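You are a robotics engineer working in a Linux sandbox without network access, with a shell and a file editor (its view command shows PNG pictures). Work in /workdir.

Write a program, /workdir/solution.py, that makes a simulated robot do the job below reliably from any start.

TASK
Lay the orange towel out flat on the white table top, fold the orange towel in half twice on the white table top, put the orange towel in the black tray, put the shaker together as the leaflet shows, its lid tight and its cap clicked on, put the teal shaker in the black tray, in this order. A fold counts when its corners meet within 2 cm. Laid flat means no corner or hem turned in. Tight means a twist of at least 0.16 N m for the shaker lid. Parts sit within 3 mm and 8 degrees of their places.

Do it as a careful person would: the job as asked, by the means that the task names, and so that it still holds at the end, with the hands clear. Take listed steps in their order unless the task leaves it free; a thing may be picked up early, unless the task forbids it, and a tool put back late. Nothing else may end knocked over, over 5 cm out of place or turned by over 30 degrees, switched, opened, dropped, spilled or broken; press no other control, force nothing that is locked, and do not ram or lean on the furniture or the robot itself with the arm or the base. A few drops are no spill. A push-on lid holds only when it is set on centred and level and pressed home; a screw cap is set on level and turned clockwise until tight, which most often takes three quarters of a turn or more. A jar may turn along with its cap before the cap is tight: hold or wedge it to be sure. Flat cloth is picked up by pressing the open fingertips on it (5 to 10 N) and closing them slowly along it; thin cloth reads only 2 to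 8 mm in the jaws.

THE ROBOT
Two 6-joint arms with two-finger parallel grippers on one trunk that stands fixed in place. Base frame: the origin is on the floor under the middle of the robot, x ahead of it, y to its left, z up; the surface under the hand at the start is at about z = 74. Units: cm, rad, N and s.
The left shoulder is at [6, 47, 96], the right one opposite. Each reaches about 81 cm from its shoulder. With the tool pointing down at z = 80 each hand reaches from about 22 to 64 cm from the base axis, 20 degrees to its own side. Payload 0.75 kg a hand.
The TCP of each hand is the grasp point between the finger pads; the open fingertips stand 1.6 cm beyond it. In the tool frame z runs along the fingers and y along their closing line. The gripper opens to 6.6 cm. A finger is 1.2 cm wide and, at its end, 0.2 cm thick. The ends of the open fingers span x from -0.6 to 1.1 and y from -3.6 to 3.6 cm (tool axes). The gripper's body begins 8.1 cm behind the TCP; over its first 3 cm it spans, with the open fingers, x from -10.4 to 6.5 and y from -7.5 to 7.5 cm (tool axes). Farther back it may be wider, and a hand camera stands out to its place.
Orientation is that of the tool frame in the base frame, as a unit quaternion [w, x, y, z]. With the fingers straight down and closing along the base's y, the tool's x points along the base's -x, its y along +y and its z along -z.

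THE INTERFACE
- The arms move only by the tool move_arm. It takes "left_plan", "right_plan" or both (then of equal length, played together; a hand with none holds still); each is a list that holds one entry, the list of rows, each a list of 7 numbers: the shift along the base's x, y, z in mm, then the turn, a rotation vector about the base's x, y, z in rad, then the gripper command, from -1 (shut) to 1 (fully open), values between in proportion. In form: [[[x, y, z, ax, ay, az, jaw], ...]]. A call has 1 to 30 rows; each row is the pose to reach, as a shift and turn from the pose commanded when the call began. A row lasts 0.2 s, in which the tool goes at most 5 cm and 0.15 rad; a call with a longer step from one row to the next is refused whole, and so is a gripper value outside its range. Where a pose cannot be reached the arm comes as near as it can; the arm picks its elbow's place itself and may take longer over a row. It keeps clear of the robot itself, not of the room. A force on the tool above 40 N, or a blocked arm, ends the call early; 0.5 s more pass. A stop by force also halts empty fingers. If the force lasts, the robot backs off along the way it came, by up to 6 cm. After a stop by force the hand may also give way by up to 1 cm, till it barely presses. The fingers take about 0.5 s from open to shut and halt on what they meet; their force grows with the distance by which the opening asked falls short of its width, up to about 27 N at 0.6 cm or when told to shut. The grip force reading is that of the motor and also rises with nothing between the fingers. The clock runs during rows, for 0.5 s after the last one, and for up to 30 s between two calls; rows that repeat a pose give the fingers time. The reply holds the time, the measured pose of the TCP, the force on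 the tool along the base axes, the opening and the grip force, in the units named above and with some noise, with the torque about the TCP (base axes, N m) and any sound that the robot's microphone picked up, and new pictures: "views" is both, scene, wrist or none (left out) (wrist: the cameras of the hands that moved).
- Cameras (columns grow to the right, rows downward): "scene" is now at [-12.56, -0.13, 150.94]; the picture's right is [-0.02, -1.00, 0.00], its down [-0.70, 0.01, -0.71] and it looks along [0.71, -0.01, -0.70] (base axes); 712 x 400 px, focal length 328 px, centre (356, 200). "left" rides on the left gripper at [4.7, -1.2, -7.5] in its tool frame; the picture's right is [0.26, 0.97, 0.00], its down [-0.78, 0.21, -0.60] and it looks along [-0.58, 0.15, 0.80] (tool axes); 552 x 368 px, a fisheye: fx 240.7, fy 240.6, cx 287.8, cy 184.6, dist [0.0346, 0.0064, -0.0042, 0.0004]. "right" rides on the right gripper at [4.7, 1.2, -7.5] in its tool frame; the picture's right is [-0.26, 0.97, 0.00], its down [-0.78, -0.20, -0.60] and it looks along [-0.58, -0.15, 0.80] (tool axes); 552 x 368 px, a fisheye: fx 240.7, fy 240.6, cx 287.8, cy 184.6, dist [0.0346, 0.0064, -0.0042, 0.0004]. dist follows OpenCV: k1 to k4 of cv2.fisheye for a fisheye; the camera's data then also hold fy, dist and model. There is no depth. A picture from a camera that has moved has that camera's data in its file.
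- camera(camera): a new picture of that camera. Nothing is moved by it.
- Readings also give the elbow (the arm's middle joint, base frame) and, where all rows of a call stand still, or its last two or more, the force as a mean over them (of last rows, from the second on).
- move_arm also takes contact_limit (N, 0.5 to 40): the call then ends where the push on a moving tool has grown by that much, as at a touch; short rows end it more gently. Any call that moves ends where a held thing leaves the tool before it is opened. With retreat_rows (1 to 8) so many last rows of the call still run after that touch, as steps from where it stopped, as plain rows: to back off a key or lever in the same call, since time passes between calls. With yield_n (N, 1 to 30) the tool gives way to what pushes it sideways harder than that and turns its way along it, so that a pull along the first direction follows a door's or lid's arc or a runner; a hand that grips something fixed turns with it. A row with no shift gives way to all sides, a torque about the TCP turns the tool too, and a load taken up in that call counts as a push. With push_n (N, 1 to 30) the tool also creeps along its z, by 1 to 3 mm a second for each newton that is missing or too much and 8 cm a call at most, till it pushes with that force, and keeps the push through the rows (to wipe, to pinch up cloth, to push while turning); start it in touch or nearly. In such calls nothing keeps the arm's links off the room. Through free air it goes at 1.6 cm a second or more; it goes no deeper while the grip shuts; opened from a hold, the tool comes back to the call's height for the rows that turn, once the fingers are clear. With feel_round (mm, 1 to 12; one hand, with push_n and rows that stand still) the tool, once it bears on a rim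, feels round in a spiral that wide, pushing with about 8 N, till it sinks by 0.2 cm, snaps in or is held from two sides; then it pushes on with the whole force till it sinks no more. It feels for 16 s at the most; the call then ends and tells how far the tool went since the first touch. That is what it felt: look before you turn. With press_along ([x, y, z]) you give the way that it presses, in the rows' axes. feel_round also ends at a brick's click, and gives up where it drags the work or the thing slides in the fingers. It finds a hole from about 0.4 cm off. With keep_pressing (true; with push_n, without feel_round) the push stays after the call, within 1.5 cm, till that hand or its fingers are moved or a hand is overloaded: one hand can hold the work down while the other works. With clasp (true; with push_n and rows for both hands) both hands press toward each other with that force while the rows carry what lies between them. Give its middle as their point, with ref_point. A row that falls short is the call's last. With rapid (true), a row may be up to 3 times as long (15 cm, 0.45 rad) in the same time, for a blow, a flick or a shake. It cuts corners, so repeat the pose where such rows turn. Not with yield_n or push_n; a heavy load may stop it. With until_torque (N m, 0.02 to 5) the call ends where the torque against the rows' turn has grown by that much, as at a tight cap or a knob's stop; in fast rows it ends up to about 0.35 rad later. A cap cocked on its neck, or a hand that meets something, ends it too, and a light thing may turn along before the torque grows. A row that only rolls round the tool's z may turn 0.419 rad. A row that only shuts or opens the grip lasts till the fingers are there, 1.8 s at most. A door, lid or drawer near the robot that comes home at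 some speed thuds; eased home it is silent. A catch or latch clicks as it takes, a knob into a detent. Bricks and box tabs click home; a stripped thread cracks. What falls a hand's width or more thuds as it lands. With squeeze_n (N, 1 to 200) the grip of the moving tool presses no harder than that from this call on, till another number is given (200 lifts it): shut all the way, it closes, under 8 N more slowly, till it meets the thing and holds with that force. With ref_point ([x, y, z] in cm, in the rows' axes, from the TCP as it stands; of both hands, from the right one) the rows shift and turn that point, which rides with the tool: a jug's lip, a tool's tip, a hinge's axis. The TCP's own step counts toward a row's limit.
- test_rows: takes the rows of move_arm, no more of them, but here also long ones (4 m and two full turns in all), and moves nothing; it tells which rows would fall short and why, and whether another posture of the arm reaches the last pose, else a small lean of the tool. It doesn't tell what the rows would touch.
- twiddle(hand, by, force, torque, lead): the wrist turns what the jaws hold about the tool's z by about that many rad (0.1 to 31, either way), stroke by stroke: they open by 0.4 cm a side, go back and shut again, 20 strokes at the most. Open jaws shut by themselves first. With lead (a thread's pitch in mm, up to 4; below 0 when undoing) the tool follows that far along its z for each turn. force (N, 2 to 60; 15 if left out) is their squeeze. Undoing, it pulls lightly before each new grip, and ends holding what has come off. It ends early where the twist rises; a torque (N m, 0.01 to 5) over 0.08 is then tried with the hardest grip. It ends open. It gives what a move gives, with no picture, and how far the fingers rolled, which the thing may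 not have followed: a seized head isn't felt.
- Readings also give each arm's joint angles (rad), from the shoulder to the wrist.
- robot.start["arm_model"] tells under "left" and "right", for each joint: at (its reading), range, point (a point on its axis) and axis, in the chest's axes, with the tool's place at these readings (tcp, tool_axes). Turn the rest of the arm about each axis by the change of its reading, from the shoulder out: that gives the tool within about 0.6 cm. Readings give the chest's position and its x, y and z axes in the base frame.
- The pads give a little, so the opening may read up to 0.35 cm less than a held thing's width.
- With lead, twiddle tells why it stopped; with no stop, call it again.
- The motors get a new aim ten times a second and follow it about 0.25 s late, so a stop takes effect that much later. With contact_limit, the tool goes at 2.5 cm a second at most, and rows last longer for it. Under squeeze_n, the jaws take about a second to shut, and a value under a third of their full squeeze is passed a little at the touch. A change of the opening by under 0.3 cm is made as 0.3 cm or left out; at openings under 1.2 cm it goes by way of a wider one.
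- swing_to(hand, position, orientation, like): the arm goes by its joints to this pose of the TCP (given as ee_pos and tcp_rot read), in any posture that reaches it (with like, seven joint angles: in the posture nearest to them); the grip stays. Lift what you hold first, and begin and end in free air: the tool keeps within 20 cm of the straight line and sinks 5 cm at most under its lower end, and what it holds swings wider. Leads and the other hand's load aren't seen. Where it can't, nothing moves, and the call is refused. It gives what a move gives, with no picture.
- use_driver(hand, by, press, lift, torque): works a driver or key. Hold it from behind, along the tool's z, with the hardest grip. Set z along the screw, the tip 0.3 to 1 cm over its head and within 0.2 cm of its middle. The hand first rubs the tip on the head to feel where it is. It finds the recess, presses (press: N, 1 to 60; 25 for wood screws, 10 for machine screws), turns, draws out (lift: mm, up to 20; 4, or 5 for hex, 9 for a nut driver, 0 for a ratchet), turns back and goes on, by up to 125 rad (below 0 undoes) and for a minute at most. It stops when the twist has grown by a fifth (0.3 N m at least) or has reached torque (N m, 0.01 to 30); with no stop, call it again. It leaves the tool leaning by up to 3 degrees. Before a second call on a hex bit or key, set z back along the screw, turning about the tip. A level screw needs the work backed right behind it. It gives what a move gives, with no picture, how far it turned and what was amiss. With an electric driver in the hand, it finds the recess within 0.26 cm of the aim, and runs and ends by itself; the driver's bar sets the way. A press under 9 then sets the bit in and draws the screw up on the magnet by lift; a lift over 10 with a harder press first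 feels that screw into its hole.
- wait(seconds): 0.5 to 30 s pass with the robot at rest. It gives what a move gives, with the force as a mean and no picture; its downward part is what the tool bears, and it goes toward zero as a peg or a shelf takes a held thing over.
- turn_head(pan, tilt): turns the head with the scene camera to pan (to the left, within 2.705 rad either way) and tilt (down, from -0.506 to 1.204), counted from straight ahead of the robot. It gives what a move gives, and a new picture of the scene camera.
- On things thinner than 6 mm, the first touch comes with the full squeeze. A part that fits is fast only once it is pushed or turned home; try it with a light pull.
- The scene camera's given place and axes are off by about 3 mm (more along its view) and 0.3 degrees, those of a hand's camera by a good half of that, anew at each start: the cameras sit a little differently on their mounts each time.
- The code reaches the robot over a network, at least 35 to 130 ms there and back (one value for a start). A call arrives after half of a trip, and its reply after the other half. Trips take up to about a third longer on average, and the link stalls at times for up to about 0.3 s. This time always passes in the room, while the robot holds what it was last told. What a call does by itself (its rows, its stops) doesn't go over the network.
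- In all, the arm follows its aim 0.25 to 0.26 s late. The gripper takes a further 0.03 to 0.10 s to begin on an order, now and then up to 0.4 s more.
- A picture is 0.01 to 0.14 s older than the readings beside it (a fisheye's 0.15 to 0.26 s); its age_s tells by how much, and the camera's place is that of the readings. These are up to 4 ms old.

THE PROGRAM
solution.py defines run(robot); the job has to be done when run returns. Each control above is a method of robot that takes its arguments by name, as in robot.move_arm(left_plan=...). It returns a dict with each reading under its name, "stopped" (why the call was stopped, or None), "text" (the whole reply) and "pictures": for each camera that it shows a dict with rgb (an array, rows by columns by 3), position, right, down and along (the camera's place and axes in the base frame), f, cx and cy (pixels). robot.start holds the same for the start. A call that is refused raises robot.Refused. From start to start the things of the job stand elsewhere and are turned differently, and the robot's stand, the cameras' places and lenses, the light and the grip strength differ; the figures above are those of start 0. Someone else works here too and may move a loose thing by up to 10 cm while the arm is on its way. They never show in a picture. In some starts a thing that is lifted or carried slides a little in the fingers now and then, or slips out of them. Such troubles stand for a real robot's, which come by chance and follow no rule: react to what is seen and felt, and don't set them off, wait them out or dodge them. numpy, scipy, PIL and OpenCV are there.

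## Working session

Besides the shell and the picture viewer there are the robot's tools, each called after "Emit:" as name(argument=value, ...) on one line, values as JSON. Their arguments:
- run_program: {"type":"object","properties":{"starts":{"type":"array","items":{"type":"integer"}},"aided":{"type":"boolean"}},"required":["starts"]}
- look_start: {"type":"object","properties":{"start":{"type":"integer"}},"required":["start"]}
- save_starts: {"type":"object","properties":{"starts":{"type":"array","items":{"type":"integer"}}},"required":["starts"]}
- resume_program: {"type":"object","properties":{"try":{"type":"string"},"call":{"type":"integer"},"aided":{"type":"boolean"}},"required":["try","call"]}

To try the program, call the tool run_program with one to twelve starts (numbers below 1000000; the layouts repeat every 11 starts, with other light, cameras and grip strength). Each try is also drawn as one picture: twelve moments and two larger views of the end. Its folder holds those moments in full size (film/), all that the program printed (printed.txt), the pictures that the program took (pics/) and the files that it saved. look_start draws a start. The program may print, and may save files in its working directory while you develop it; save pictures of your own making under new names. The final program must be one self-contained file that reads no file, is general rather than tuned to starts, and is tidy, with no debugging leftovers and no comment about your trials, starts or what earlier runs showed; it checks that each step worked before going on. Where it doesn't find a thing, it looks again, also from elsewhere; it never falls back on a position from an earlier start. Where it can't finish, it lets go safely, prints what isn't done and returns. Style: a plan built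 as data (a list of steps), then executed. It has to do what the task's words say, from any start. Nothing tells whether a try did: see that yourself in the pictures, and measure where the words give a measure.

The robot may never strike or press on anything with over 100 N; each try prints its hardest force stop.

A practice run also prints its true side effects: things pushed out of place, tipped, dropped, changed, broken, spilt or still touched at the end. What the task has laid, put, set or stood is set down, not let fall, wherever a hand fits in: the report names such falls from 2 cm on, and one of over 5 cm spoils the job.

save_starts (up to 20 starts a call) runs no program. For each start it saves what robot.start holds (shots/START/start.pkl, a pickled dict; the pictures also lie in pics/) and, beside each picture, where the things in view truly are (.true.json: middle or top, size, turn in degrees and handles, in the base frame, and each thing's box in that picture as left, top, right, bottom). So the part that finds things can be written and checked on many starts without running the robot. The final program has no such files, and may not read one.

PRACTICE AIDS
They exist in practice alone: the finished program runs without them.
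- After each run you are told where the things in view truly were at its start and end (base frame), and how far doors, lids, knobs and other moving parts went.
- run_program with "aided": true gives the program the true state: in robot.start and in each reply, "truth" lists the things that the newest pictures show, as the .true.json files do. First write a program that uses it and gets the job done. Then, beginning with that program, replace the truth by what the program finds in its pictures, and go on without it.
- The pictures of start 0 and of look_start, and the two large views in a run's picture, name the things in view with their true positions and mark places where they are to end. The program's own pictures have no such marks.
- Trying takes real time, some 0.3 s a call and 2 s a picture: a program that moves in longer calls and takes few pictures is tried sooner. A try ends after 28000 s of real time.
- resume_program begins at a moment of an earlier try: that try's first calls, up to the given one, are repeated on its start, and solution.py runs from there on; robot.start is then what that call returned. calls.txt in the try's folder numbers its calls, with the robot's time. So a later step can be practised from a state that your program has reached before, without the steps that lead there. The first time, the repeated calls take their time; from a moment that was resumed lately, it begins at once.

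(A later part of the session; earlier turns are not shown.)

Emit:
run_program(starts=[0,2,17,18], aided=true)

```text
start 0: the program ran to its end; ended at 687 s after 488 calls; force stops 0; side effects: none; picture: runs/039_start0/film.png
truly, at the start (base frame, cm): orange towel middle [62.5, 12.7, 76.5], its own corners [[65.9, 21.6, 74.3], [59.9, 7.1, 74.3], [56.5, -2.1, 74.3], [67.2, 23.5, 74.3]], 24% lying open; white table top top [59.5, -9.0, 74.0], turned -90.0 degrees; black tray top [52.1, -42.5, 74.4], turned -99.0 degrees; teal shaker middle [49.6, 15.8, 81.5], turned -106.0 degrees; whisk ball middle [41.0, 9.6, 75.8], turned -88.0 degrees; yellow strainer middle [34.0, 34.8, 75.1], turned -79.0 degrees; carry ring middle [44.3, 30.1, 74.4], turned 16.0 degrees; shaker lid middle [54.9, 27.5, 76.3], turned 87.0 degrees; spout cap middle [35.7, 11.7, 74.8], turned 89.0 degrees; blue tap lever middle [42.7, 44.7, 74.8], turned -90.0 degrees; white tap lever middle [51.7, 44.7, 74.8], turned -90.0 degrees; orange seal cup middle [41.5, 51.8, 74.6], turned -90.0 degrees; coil spring middle [46.5, 51.7, 74.7], turned -90.0 degrees; screw bonnet middle [52.5, 50.8, 74.8], turned 90.0 degrees
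truly, at the end (base frame, cm): orange towel middle [62.5, 12.7, 76.5], its own corners [[65.9, 21.6, 74.3], [59.9, 7.1, 74.3], [56.5, -2.1, 74.3], [67.2, 23.5, 74.3]], 24% lying open; white table top top [59.5, -9.0, 74.0], turned -90.0 degrees; black tray top [52.1, -42.5, 74.4], turned -99.0 degrees; teal shaker middle [36.2, 4.9, 81.5], turned -50.0 degrees; carry ring middle [37.0, 4.0, 87.2], turned -46.0 degrees; shaker lid middle [36.2, 4.9, 90.3], turned -103.0 degrees; spout cap middle [36.2, 4.9, 92.3], turned 115.0 degrees; orange seal cup middle [41.5, 57.3, 74.6], turned -90.0 degrees; orange seal cup middle [41.5, 51.8, 74.6], turned -90.0 degrees; blue tap lever middle [42.7, 44.7, 74.8], turned -90.0 degrees; coil spring middle [46.5, 51.7, 74.7], turned -90.0 degrees; screw bonnet middle [52.5, 57.8, 74.8], turned 90.0 degrees; screw bonnet middle [52.5, 50.8, 74.8], turned 90.0 degrees; white tap lever middle [51.7, 44.7, 74.8], turned -90.0 degrees
<run_path>.Trouble: the bottle is not to be seen

start 2: the program ran to its end; ended at 660 s after 444 calls; force stops 0; side effects: none; picture: runs/039_start2/film.png
truly, at the start (base frame, cm): orange towel middle [62.3, 12.7, 76.6], its own corners [[65.9, 21.6, 74.3], [59.9, 7.1, 74.3], [56.5, -2.1, 74.3], [67.8, 22.6, 75.3]], 23% lying open; white table top top [59.5, -9.0, 74.0], turned -90.0 degrees; black tray top [56.2, -45.7, 74.4], turned -88.0 degrees; teal shaker middle [47.0, 10.4, 81.5], turned -54.0 degrees; whisk ball middle [38.8, 8.2, 75.8], turned -98.0 degrees; yellow strainer middle [35.0, 29.1, 75.1], turned -82.0 degrees; carry ring middle [47.4, 30.8, 74.4], turned 14.0 degrees; shaker lid middle [60.6, 28.3, 76.3], turned 106.0 degrees; spout cap middle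 [44.4, 18.6, 74.8], turned 104.0 degrees; blue tap lever middle [42.7, 44.7, 74.8], turned -90.0 degrees
truly, at the end (base frame, cm): orange towel middle [61.8, 12.3, 76.6], its own corners [[62.3, 22.9, 74.3], [59.9, 7.0, 74.3], [56.5, -2.1, 74.3], [66.9, 22.1, 74.3]], 23% lying open; white table top top [59.5, -9.0, 74.0], turned -90.0 degrees; black tray top [56.2, -45.7, 74.4], turned -88.0 degrees; teal shaker middle [35.8, 4.9, 81.5], turned -7.0 degrees; carry ring middle [37.0, 4.9, 87.2], turned -1.0 degrees; shaker lid middle [35.8, 4.9, 90.3], turned -95.0 degrees; spout cap middle [35.8, 4.9, 92.3], turned 27.0 degrees; orange seal cup middle [41.5, 57.3, 74.6], turned -90.0 degrees; orange seal cup middle [41.5, 51.8, 74.6], turned -90.0 degrees; blue tap lever middle [42.7, 44.7, 74.8], turned -90.0 degrees; screw bonnet middle [52.5, 57.8, 74.8], turned 90.0 degrees; screw bonnet middle [52.5, 50.8, 74.8], turned 90.0 degrees; white tap lever middle [51.7, 44.7, 74.8], turned -90.0 degrees
<run_path>.Trouble: the right hand does not see the bottle

start 17: the program ran to its end; ended at 599 s after 403 calls; force stops 0; side effects: none; picture: runs/039_start17/film.png
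truly, at the start (base frame, cm): orange towel middle [62.5, 12.7, 76.5], its own corners [[65.9, 21.6, 74.3], [59.9, 7.1, 74.3], [56.5, -2.1, 74.3], [67.2, 23.5, 74.3]], 24% lying open; white table top top [59.5, -9.0, 74.0], turned -90.0 degrees; black tray top [59.6, -39.9, 74.4], turned -86.0 degrees; teal shaker middle [50.9, 14.9, 81.5], turned -68.0 degrees; whisk ball middle [34.8, 9.5, 75.8], turned -126.0 degrees; yellow strainer middle [40.7, 34.2, 75.1], turned -69.0 degrees; carry ring middle [51.5, 25.1, 74.4], turned -1.0 degrees; shaker lid middle [63.5, 32.0, 76.3], turned 53.0 degrees; spout cap middle [42.3, 23.1, 74.8], turned 67.0 degrees; orange seal cup middle [41.5, 57.3, 74.6], turned -90.0 degrees; orange seal cup middle [41.5, 51.8, 74.6], turned -90.0 degrees; screw bonnet middle [52.5, 57.8, 74.8], turned 90.0 degrees; tap body middle [51.8, 90.8, 77.2], turned -90.0 degrees; valve stem middle [43.0, 96.7, 78.1], turned -90.0 degrees; screw bonnet middle [52.5, 50.8, 74.8], turned 90.0 degrees; blue tap lever middle [42.7, 44.7, 74.8], turned -90.0 degrees
truly, at the end (base frame, cm): orange towel middle [62.3, 12.6, 76.5], its own corners [[64.2, 22.9, 74.3], [59.9, 7.1, 74.3], [56.5, -2.1, 74.3], [67.2, 23.6, 74.3]], 24% lying open; white table top top [59.5, -9.0, 74.0], turned -90.0 degrees; black tray top [59.6, -39.9, 74.4], turned -86.0 degrees; teal shaker middle [35.8, 5.7, 81.5], turned -12.0 degrees; carry ring middle [37.0, 5.4, 87.2], turned -10.0 degrees; shaker lid middle [35.8, 5.7, 90.3], turned -150.0 degrees; spout cap middle [35.8, 5.7, 92.3], turned 46.0 degrees; orange seal cup middle [41.5, 57.3, 74.6], turned -90.0 degrees; orange seal cup middle [41.5, 51.8, 74.6], turned -90.0 degrees; blue tap lever middle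 [42.7, 44.7, 74.8], turned -90.0 degrees; coil spring middle [46.5, 51.7, 74.7], turned -90.0 degrees; screw bonnet middle [52.5, 57.8, 74.8], turned 90.0 degrees; screw bonnet middle [52.5, 50.8, 74.8], turned 90.0 degrees; white tap lever middle [51.7, 44.7, 74.8], turned -90.0 degrees
<run_path>.Trouble: the bottle is not to be seen

start 18: the program ran to its end; ended at 612 s after 440 calls; force stops 0; side effects: none; picture: runs/039_start18/film.png
truly, at the start (base frame, cm): orange towel middle [62.5, 12.7, 76.5], its own corners [[65.9, 21.6, 74.3], [59.9, 7.1, 74.3], [56.5, -2.1, 74.3], [67.2, 23.5, 74.3]], 24% lying open; white table top top [59.5, -9.0, 74.0], turned -90.0 degrees; black tray top [46.1, -43.7, 74.4], turned -97.0 degrees; teal shaker middle [37.5, 13.1, 81.5], turned -81.0 degrees; whisk ball middle [29.5, 18.0, 75.8], turned -103.0 degrees; yellow strainer middle [36.9, 27.5, 75.1], turned -66.0 degrees; carry ring middle [50.6, 32.4, 74.4], turned -37.0 degrees; shaker lid middle [65.0, 31.1, 76.3], turned 123.0 degrees; spout cap middle [53.6, 18.7, 74.8], turned 100.0 degrees; black tray middle [46.1, -43.7, 75.4], turned -97.0 degrees; blue tap lever middle [42.7, 44.7, 74.8], turned -90.0 degrees
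truly, at the end (base frame, cm): orange towel middle [62.3, 12.5, 76.5], its own corners [[63.8, 22.8, 74.3], [59.9, 7.1, 74.3], [56.5, -2.1, 74.3], [67.2, 23.6, 74.3]], 24% lying open; white table top top [59.5, -9.0, 74.0], turned -90.0 degrees; teal shaker middle [36.3, 5.0, 81.5], turned -26.0 degrees; carry ring middle [37.4, 4.4, 87.2], turned -26.0 degrees; shaker lid middle [36.3, 5.0, 90.5], turned -10.0 degrees; spout cap middle [36.3, 5.0, 92.5], turned 95.0 degrees
<run_path>.Trouble: swing_to was refused: it found no way there; nothing moved
```

```bash
cd /workdir; sed -n '/checkpoint room/,$p' runs/039_start0/log.txt | sed 's/np.float64//g' | cut -c1-200
```

```text
== checkpoint room call 114 t 219.8 real 197
>> stood c161 shaker [36.3  4.9] z74.0 y-50 t0 L [ 24.85  54.82 102.86] 6.55 R [ 25.17 -55.13 104.17] F [-3.7, -0.9, -4.4]
True
== checkpoint stood call 161 t 292.2 real 266
   right sees [36.59  5.08 74.  ] ((0.9401336820691659), (0.8882174404202905))
   mouth [36.89  4.86 74.  ] ((0.9430648769574944), (0.5318662562101862))
   in hand ball [ 0.47 -0.16  2.88] [ 0.3  -0.01  2.88] [0.28 0.02 2.82] tipped 1.1 [0.86 0.87 0.86 0.86]
   in hand ball [ 0.3  -0.01  2.88] [ 0.41 -0.12  2.88] [ 0.49 -0.09  3.01] tipped 4.3 [0.75 0.85 0.76 0.86]
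     miss 1.8 [-0.06 -0.12 -0.01]
     miss 1.1 [0.09 0.03 0.07]
     miss 0.5 [ 0.14  0.05 -0.01]
>> entry c201 shaker [36.4  4.9] z74.0 y-50 t0 | ball [36.4  4.9] z87.6 y-127 t13 L [36.84  4.85 89.56] 3.49 R [36.67  5.   81.27] F [0.3, 0.5, 2.0]
     entry [-0.2   0.04 -0.03] short -0.27809438010595855
>> seat c203 shaker [36.4  4.9] z74.0 y-50 t0 | ball [36.4  4.9] z87.4 y-127 t13 L [36.87  4.82 89.31] 3.49 R [36.67  5.   81.27] F [9.1, -12.0, 0.5]
   [204] move_arm: heard: thud
>> SITS c208 shaker [36.4  4.9] z74.0 y-50 t0 | ball [36.2  4.4] z74.4 y-125 t0 L [39.81  7.78 91.71] 6.08 R [36.68  5.02 81.35] F [6.5, -9.2, -0.6]
== checkpoint ball call 208 t 360.7 real 349
   mouth [36.98  4.81 74.  ] ((0.9445319715325692), (0.532884298757671))
   in hand ring [ 0.45 -0.05  1.76] [0.3  0.05 1.76] [0.3  0.05 1.73] tipped 0.5 [0.79 0.85 0.8  0.84]
   in hand ring [0.3  0.05 1.76] [0.3  0.05 1.76] [0.3  0.05 1.73] tipped 1.3 [0.78 0.85 0.79 0.84]
     miss 1.8 [0.01 0.06 0.02]
     miss 1.1 [-0.14 -0.02 -0.07]
     miss 0.5 [-0.08 -0.1  -0.16]
>> entry c235 shaker [36.4  4.9] z74.0 y-50 t0 | ring [36.47  4.66] z88.6 y-46 t3 L [36.89  4.57 88.92] 5.87 R [36.65  4.97 81.28] F [2.9, -5.0, 11.3]
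   in hand ring [0.3  0.05 1.76] [0.3  0.05 1.76] [0.39 0.   1.5 ] tipped 4.3 [0.75 0.85 0.83 0.83]
     entry [-0.01 -0.15  0.46] short 1.992166922531064
>> seat c238 shaker [36.4  4.8] z74.0 y-51 t1 | ring [36.44  4.53] z86.4 y-44 t20 L [36.99  4.34 88.25] 5.87 R [36.78  4.89 81.28] F [1.1, -2.1, 15.8]
     miss 1.8 [ 0.16 -0.04  0.21]
     miss 1.1 [-0.09  0.01 -0.06]
     miss 0.5 [-0.07 -0.08  0.44]
>> entry c245 shaker [36.3  4.9] z74.0 y-50 t0 | ring [36.24  4.73] z86.3 y-44 t20 L [36.82  4.54 88.27] 5.87 R [36.47  5.04 81.2 ] F [-2.2, 0.6, 7.9]
   in hand ring [0.39 0.   1.5 ] [0.07 0.09 1.5 ] [ 0.47 -0.04  0.79] tipped 11.5 [0.59 0.62 0.81 0.61]
     miss 1.8 [0.32 0.06 0.1 ]
     miss 1.1 [0.25 0.17 0.04]
     miss 0.5 [-0.   -0.25 -0.02]
>> entry c253 shaker [36.1  5. ] z74.0 y-50 t0 | ring [36.17  4.46] z87.7 y-46 t10 L [36.68  4.1  88.69] 5.87 R [36.42  5.07 81.2 ] F [-0.8, 0.5, 14.3]
   in hand ring [ 0.47 -0.04  0.79] [ 0.41 -0.03  0.79] [0.54 0.04 1.36] tipped 8.9 [0.58 0.66 0.82 0.84]
     entry [-0.09 -0.32  1.11] short 2.3970102851331436
>> seat c256 shaker [36.3  4.9] z74.0 y-51 t1 | ring [36.35  4.35] z87.4 y-45 t12 L [36.91  3.83 88.66] 5.87 R [36.65  4.95 81.22] F [0.1, -0.3, 15.3]
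     miss 1.8 [-0.05 -0.02  0.21]
     miss 1.1 [-0.49 -0.14 -0.06]
     miss 0.5 [-0.36 -0.15  0.15]
>> entry c263 shaker [36.3  4.9] z74.0 y-50 t0 | ring [36.27  4.86] z86.9 y-46 t15 L [36.79  4.38 88.23] 5.87 R [36.58  4.98 81.2 ] F [0.4, -2.9, 4.6]
   in hand ring [0.54 0.04 1.36] [-0.01 -0.01  1.36] [0.4  0.13 1.26] tipped 9.4 [0.68 0.67 0.84 0.64]
     entry [-0.03 -0.04  0.02] short 2.066836938117868
>> seat c266 shaker [36.4  4.8] z74.0 y-51 t0 | ring [36.35  4.75] z86.8 y-45 t14 L [36.89  4.12 88.22] 5.87 R [36.63  4.95 81.2 ] F [0.7, -2.1, 11.8]
     miss 1.8 [0.13 0.15 0.14]
     miss 1.1 [-0.07  0.19 -0.08]
     miss 0.5 [-0.03  0.04  0.39]
>> entry c273 shaker [36.1  5.1] z74.0 y-50 t0 | ring [36.05  5.05] z86.9 y-45 t13 L [36.57  4.42 88.22] 5.87 R [36.24  5.18 81.2 ] F [-2.3, 0.1, 5.8]
   in hand ring [0.4  0.13 1.26] [0.05 0.24 1.26] [0.25 0.24 1.32] tipped 5.4 [0.75 0.63 0.84 0.61]
     entry [ 0.2  -0.27  0.12] short 1.9662317245763976
>> seat c276 shaker [36.1  5. ] z74.0 y-50 t0 | ring [36.15  4.85] z86.7 y-45 t15 L [36.65  4.22 88.09] 5.87 R [36.4   5.09 81.2 ] F [1.0, -0.5, 20.4]
     miss 1.8 [ 0.02 -0.21  0.08]
     miss 1.1 [-0.02 -0.21  0.06]
     miss 0.5 [-0.03 -0.25  0.36]
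>> entry c283 shaker [35.8  5.2] z74.0 y-50 t0 | ring [35.77  5.26] z88.1 y-46 t2 L [36.34  4.59 88.17] 5.85 R [36.07  5.28 81.2 ] F [3.3, -5.6, 4.0]
   in hand ring [0.25 0.24 1.32] [0.6  0.1  1.32] [0.6  0.1  1.36] tipped 0.3 [0.76 0.58 0.77 0.57]
     entry [ 0.25 -0.34  0.1 ] short 0.43371100437607346
>> seat c286 shaker [35.8  5.1] z74.0 y-50 t0 | ring [35.87  5.06] z86.8 y-46 t2 L [36.36  4.46 86.77] 5.87 R [36.11  5.26 81.2 ] F [-2.7, 2.5, 9.8]
   sits ring [-0.04  0.08  0.  ] ((0.5558974358974359), (0.39061746261456826)) ((0.5917296389588581), (0.40080038806694157)) -45.0 -48.25049248843942
>> SITS c293 shaker [35.9  5.1] z74.0 y-50 t0 | ring [35.87  5.06] z86.8 y-46 t0 L [37.01  4.73 91.8 ] 6.61 R [36.11  5.26 81.2 ] F [1.3, -1.7, 3.0]
== checkpoint ring call 293 t 467.1 real 527
   mouth [36.48  5.02 74.  ] ((0.9579439252336449), (0.4701322920916137))
   in hand strainer [0.05 0.05 2.54] [-0.02  0.03  2.54] [-0.    0.03  2.54] tipped 0.5 [0.91 0.34 0.91 0.34]
   in hand strainer [-0.02  0.03  2.54] [-0.04  0.03  2.54] [-0.03  0.03  2.54] tipped 0.5 [0.75 0.36 0.75 0.36]
     miss 1.8 [-0.02 -0.01  0.06]
     miss 1.1 [ 0.02  0.01 -0.01]
     miss 0.5 [ 0.03 -0.01 -0.09]
>> entry c321 shaker [36.  5.] z74.0 y-50 t0 | strainer [36.1  4.9] z88.2 y-110 t0 L [36.41  5.21 89.12] 1.06 R [36.29  5.15 81.2 ] F [1.3, -2.0, 5.6]
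     entry [-0.06  0.09 -0.12] short 0.3829745540564726
>> seat c323 shaker [36.  5.] z74.0 y-50 t0 | strainer [36.1  4.9] z88.2 y-110 t0 L [36.48  5.12 89.12] 1.06 R [36.29  5.15 81.2 ] F [3.4, -5.2, 11.0]
   sits strainer [-0.08 -0.08  0.  ] ((0.7267396548524773), (0.9929306764458976)) ((0.7421141253507951), (0.9929397228841232)) -46.5 -48.25049248843942
>> SITS c329 shaker [36.1  5. ] z74.0 y-50 t0 | strainer [36.1  4.9] z88.2 y-110 t0 L [36.44  5.07 93.  ] 6.59 R [36.26  5.17 81.2 ] F [-0.2, 1.0, -5.2]
== checkpoint strainer call 329 t 511.1 real 609
   in hand lid [ 0.18 -0.08  5.54] [0.06 0.1  5.54] [0.06 0.11 5.54] tipped 0.0 [0.92 0.7  0.92 0.7 ]
   in hand lid [0.06 0.1  5.54] [0.09 0.07 5.54] [0.09 0.06 5.39] tipped 0.0 [0.92 0.71 0.93 0.7 ]
     miss 1.8 [ 0.14 -0.23 -0.  ]
     miss 1.1 [-0.2   0.02  0.01]
     miss 0.5 [0.07 0.06 0.19]
>> entry c357 shaker [36.1  5. ] z74.0 y-50 t0 | lid [36.2  4.9] z88.9 y165 t1 L [36.7   4.78 92.75] 2.03 R [36.37  5.11 81.2 ] F [1.7, -2.9, 9.2]
     entry [-0.03  0.1   0.31] short 0.2683962861508231
>> seat c359 shaker [36.2  4.9] z74.0 y-51 t0 | lid [36.2  4.9] z88.3 y164 t0 L [36.65  4.84 92.11] 2.03 R [36.4   5.09 81.2 ] F [-0.2, 1.7, 6.6]
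     turn q6 1.742 lag 0.0120 Mz 0.09 RMz -0.10 z 93.71 lid 154 bottle -50 [88.3, 93.1] 0
     turn q6 1.539 lag 0.0090 Mz 0.13 RMz -0.08 z 93.66 lid 142 bottle -50 [88.3, 93.1] 0
     turn q6 1.337 lag 0.0070 Mz 0.11 RMz -0.07 z 93.66 lid 130 bottle -50 [88.3, 93.0] 0
     turn q6 1.136 lag 0.0060 Mz 0.10 RMz -0.14 z 93.66 lid 119 bottle -50 [88.3, 93.0] 0
     turn q6 0.941 lag 0.0110 Mz 0.14 RMz -0.11 z 93.62 lid 108 bottle -50 [88.3, 93.0] 0
     turn q6 0.742 lag 0.0120 Mz 0.16 RMz -0.14 z 93.62 lid 96 bottle -50 [88.3, 93.0] 0
     turn q6 0.538 lag 0.0080 Mz 0.11 RMz -0.03 z 93.62 lid 84 bottle -50 [88.2, 93.0] 0
     turn q6 0.342 lag 0.0120 Mz 0.15 RMz -0.05 z 93.62 lid 73 bottle -50 [88.2, 93.0] 0
     turn q6 0.140 lag 0.0100 Mz 0.11 RMz -0.01 z 93.56 lid 62 bottle -50 [88.2, 93.0] 0
     turn q6 -0.068 lag 0.0020 Mz 0.12 RMz 0.00 z 93.50 lid 50 bottle -50 [88.2, 92.9] 0
     turn q6 -0.262 lag 0.0080 Mz 0.13 RMz -0.06 z 93.52 lid 39 bottle -50 [88.2, 93.0] 1
     turn q6 -0.459 lag 0.0110 Mz 0.15 RMz 0.08 z 93.52 lid 27 bottle -50 [88.2, 92.9] 1
     turn q6 -0.656 lag 0.0140 Mz 0.14 RMz 0.05 z 93.46 lid 16 bottle -50 [88.1, 92.9] 1
     turn q6 -0.862 lag 0.0080 Mz 0.12 RMz 0.03 z 93.46 lid 4 bottle -50 [88.1, 92.9] 1
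     turn q6 -1.065 lag 0.0050 Mz 0.10 RMz 0.01 z 93.52 lid -7 bottle -50 [88.1, 92.9] 1
     turn q6 -1.260 lag 0.0100 Mz 0.13 RMz 0.01 z 93.52 lid -19 bottle -50 [88.1, 92.9] 1
     turn q6 -1.464 lag 0.0060 Mz 0.12 RMz -0.02 z 93.52 lid -30 bottle -50 [88.1, 92.9] 1
     turn q6 -1.663 lag 0.0070 Mz 0.10 RMz -0.07 z 93.52 lid -42 bottle -50 [88.1, 92.9] 1
     turn q6 -1.864 lag 0.0060 Mz 0.12 RMz -0.10 z 93.46 lid -53 bottle -51 [88.1, 92.9] 1
     turn q6 -2.061 lag 0.0090 Mz 0.19 RMz -0.04 z 93.41 lid -65 bottle -50 [88.0, 92.8] 1
     turn q6 -2.101 lag 0.0090 Mz 0.11 RMz -0.01 z 93.41 lid -67 bottle -50 [88.0, 92.8] 1
     turn q6 -2.140 lag 0.0100 Mz 0.12 RMz 0.02 z 93.41 lid -69 bottle -50 [88.0, 92.8] 1
     turn q6 -2.178 lag 0.0120 Mz 0.14 RMz -0.03 z 93.41 lid -71 bottle -50 [88.0, 92.8] 1
     turn q6 -2.222 lag 0.0080 Mz 0.14 RMz 0.04 z 93.41 lid -74 bottle -51 [88.0, 92.8] 1
     turn q6 -2.260 lag 0.0100 Mz 0.13 RMz -0.08 z 93.41 lid -76 bottle -51 [88.0, 92.8] 1
     turn q6 -2.299 lag 0.0110 Mz 0.15 RMz -0.06 z 93.41 lid -78 bottle -51 [88.0, 92.8] 1
     turn q6 -2.346 lag 0.0040 Mz 0.13 RMz -0.01 z 93.41 lid -81 bottle -50 [88.0, 92.8] 1
     turn q6 -2.382 lag 0.0080 Mz 0.16 RMz 0.00 z 93.36 lid -83 bottle -50 [88.0, 92.8] 1
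     turn q6 -2.424 lag 0.0060 Mz 0.09 RMz 0.07 z 93.36 lid -85 bottle -51 [88.0, 92.8] 1
     turn q6 -2.461 lag 0.0090 Mz 0.15 RMz -0.03 z 93.41 lid -88 bottle -51 [88.0, 92.8] 1
     turn q6 -2.498 lag 0.0120 Mz 0.17 RMz -0.06 z 93.36 lid -90 bottle -51 [88.0, 92.8] 1
     turn q6 -2.541 lag 0.0090 Mz 0.09 RMz -0.07 z 93.36 lid -92 bottle -51 [88.0, 92.8] 1
     turn q6 -2.580 lag 0.0100 Mz 0.10 RMz -0.03 z 93.36 lid -94 bottle -51 [88.0, 92.8] 1
     turn q6 -2.620 lag 0.0100 Mz 0.16 RMz -0.03 z 93.36 lid -97 bottle -51 [88.0, 92.8] 1
     turn q6 -2.658 lag 0.0120 Mz 0.11 RMz -0.07 z 93.36 lid -99 bottle -51 [88.0, 92.8] 1
     turn q6 -2.704 lag 0.0060 Mz 0.11 RMz 0.06 z 93.36 lid -102 bottle -51 [88.0, 92.7] 0
     turn q6 -2.740 lag 0.0100 Mz 0.14 RMz -0.06 z 93.36 lid -104 bottle -51 [88.0, 92.7] 0
   sits lid [-0.26  0.08  0.  ] ((0.8349867960887873), (0.9895849960095771)) ((0.8558507228829856), (0.9843225526201477)) -48.0 -48.25049248843942
>> SITS c442 shaker [36.2  4.9] z74.0 y-51 t0 | lid [36.3  4.9] z88.0 y-104 t0 L [36.53  4.95 95.93] 6.61 R [36.5   5.03 81.2 ] F [-2.9, 3.4, -0.6]
== checkpoint lid call 442 t 621.2 real 910
   in hand cap [0.46 0.11 2.27] [0.24 0.04 2.27] [0.21 0.04 2.27] tipped 3.2 [0.99 0.84 0.99 0.84]
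   in hand cap [0.24 0.04 2.27] [0.23 0.03 2.27] [0.16 0.03 2.27] tipped 8.1 [0.97 0.84 0.99 0.84]
     miss 1.8 [-0.15 -0.09 -0.06]
     miss 1.1 [ 0.11  0.17 -0.08]
     miss 0.5 [ 0.01  0.06 -0.06]
>> entry c463 shaker [36.2  4.9] z74.0 y-51 t0 | cap [36.3  4.9] z92.0 y115 t1 L [36.72  4.87 92.59] 2.84 R [36.47  5.04 81.2 ] F [0.7, -1.4, 4.2]
     entry [-0.08  0.06 -0.23] short 0.19605822452682986
>> seat c465 shaker [36.2  4.9] z74.0 y-51 t0 | cap [36.3  4.8] z91.6 y115 t1 L [36.8   4.77 92.21] 2.84 R [36.5   5.03 81.2 ] F [6.3, -6.9, 10.3]
>> press10 c467 shaker [36.2  4.9] z74.0 y-51 t0 | cap [36.2  4.8] z91.6 y115 t1 L [36.72  4.8  92.18] 2.84 R [36.5   5.03 81.2 ] F [-2.6, 3.7, 5.7]
>> press15 c469 shaker [36.2  4.9] z74.0 y-51 t0 | cap [36.2  4.8] z91.6 y115 t1 L [36.69  4.77 92.18] 2.84 R [36.47  5.04 81.2 ] F [-0.4, 1.4, 8.0]
>> press20 c471 shaker [36.2  4.9] z74.0 y-51 t0 | cap [36.2  4.8] z91.6 y115 t1 L [36.73  4.86 92.19] 2.84 R [36.47  5.04 81.2 ] F [-3.5, 3.0, 8.5]
   [472] move_arm: heard: snap
>> press25 c473 shaker [36.2  4.9] z74.0 y-51 t0 | cap [36.2  4.9] z91.5 y115 t1 L [36.72  4.86 92.13] 2.84 R [36.5   5.03 81.2 ] F [4.5, -5.6, 14.7]
   sits cap [-0.26  0.19  0.  ] ((0.7937965690521573), (0.999281240373755)) ((0.8844303222877894), (0.9883838383838384)) -46.5 -48.25049248843942
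>> SITS c479 shaker [36.2  4.9] z74.0 y-51 t0 | cap [36.2  4.9] z91.5 y115 t0 L [36.55  5.02 95.83] 6.61 R [36.47  5.04 81.2 ] F [7.8, -9.8, 0.7]
== checkpoint cap call 479 t 665.5 real 1026
dict_keys(['stopped', 'text', 'time', 'left_ee_pos', 'left_tcp_rot', 'left_ft_force', 'left_moment', 'left_opening', 'left_grip_force', 'left_joint angles', 'left_elbow', 'right_ee_pos', 'right_tcp_ro
   tray spot [ 64.23 -39.66  74.  ] 6.042120943055909
Traceback (most recent call last):
  File "solution.py", line 2129, in run
    try: main(robot)
         ~~~~^^^^^^^
  File "solution.py", line 2140, in main
    stow_shaker(job); T(job,'end','cap','lid','ring','strainer','ball')
    ~~~~~~~~~~~^^^^^
  File "solution.py", line 1979, in stow_shaker
    hold_bottle(job, 10.0, 75)
    ~~~~~~~~~~~^^^^^^^^^^^^^^^
  File "solution.py", line 1754, in hold_bottle
    raise Trouble("the bottle is not to be seen")
<run_path>.Trouble: the bottle is not to be seen
```

```bash
cd /workdir && ls && wc -l src/*.py dev/*.py
```

```text
bak
dev
pics
runs
shots
solution.py
src
start0
tmp
   166 src/a_core.py
   380 src/b_rig.py
   222 src/c_see.py
   189 src/d_bench.py
   201 src/e_parts.py
   141 src/f_towel.py
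   397 src/g_cloth.py
   293 src/h_shaker.py
    17 src/i_plan.py
    35 dev/base0.py
    62 dev/base1.py
    17 dev/brief.py
     3 dev/build.py
    13 dev/cam0.py
    37 dev/common.py
    19 dev/dry.py
    90 dev/harness.py
     7 dev/last.py
    23 dev/lib.py
    20 dev/mos.py
     8 dev/pairs.py
     5 dev/show.py
    52 dev/tw.py
     8 dev/two.py
    41 dev/x1.py
    19 dev/x2.py
    11 dev/x3.py
     6 dev/x4.py
    81 dev/x5.py
     6 dev/x6.py
   103 dev/x7.py
    97 dev/x7_old.py
     7 dev/x8.py
  2776 total
```

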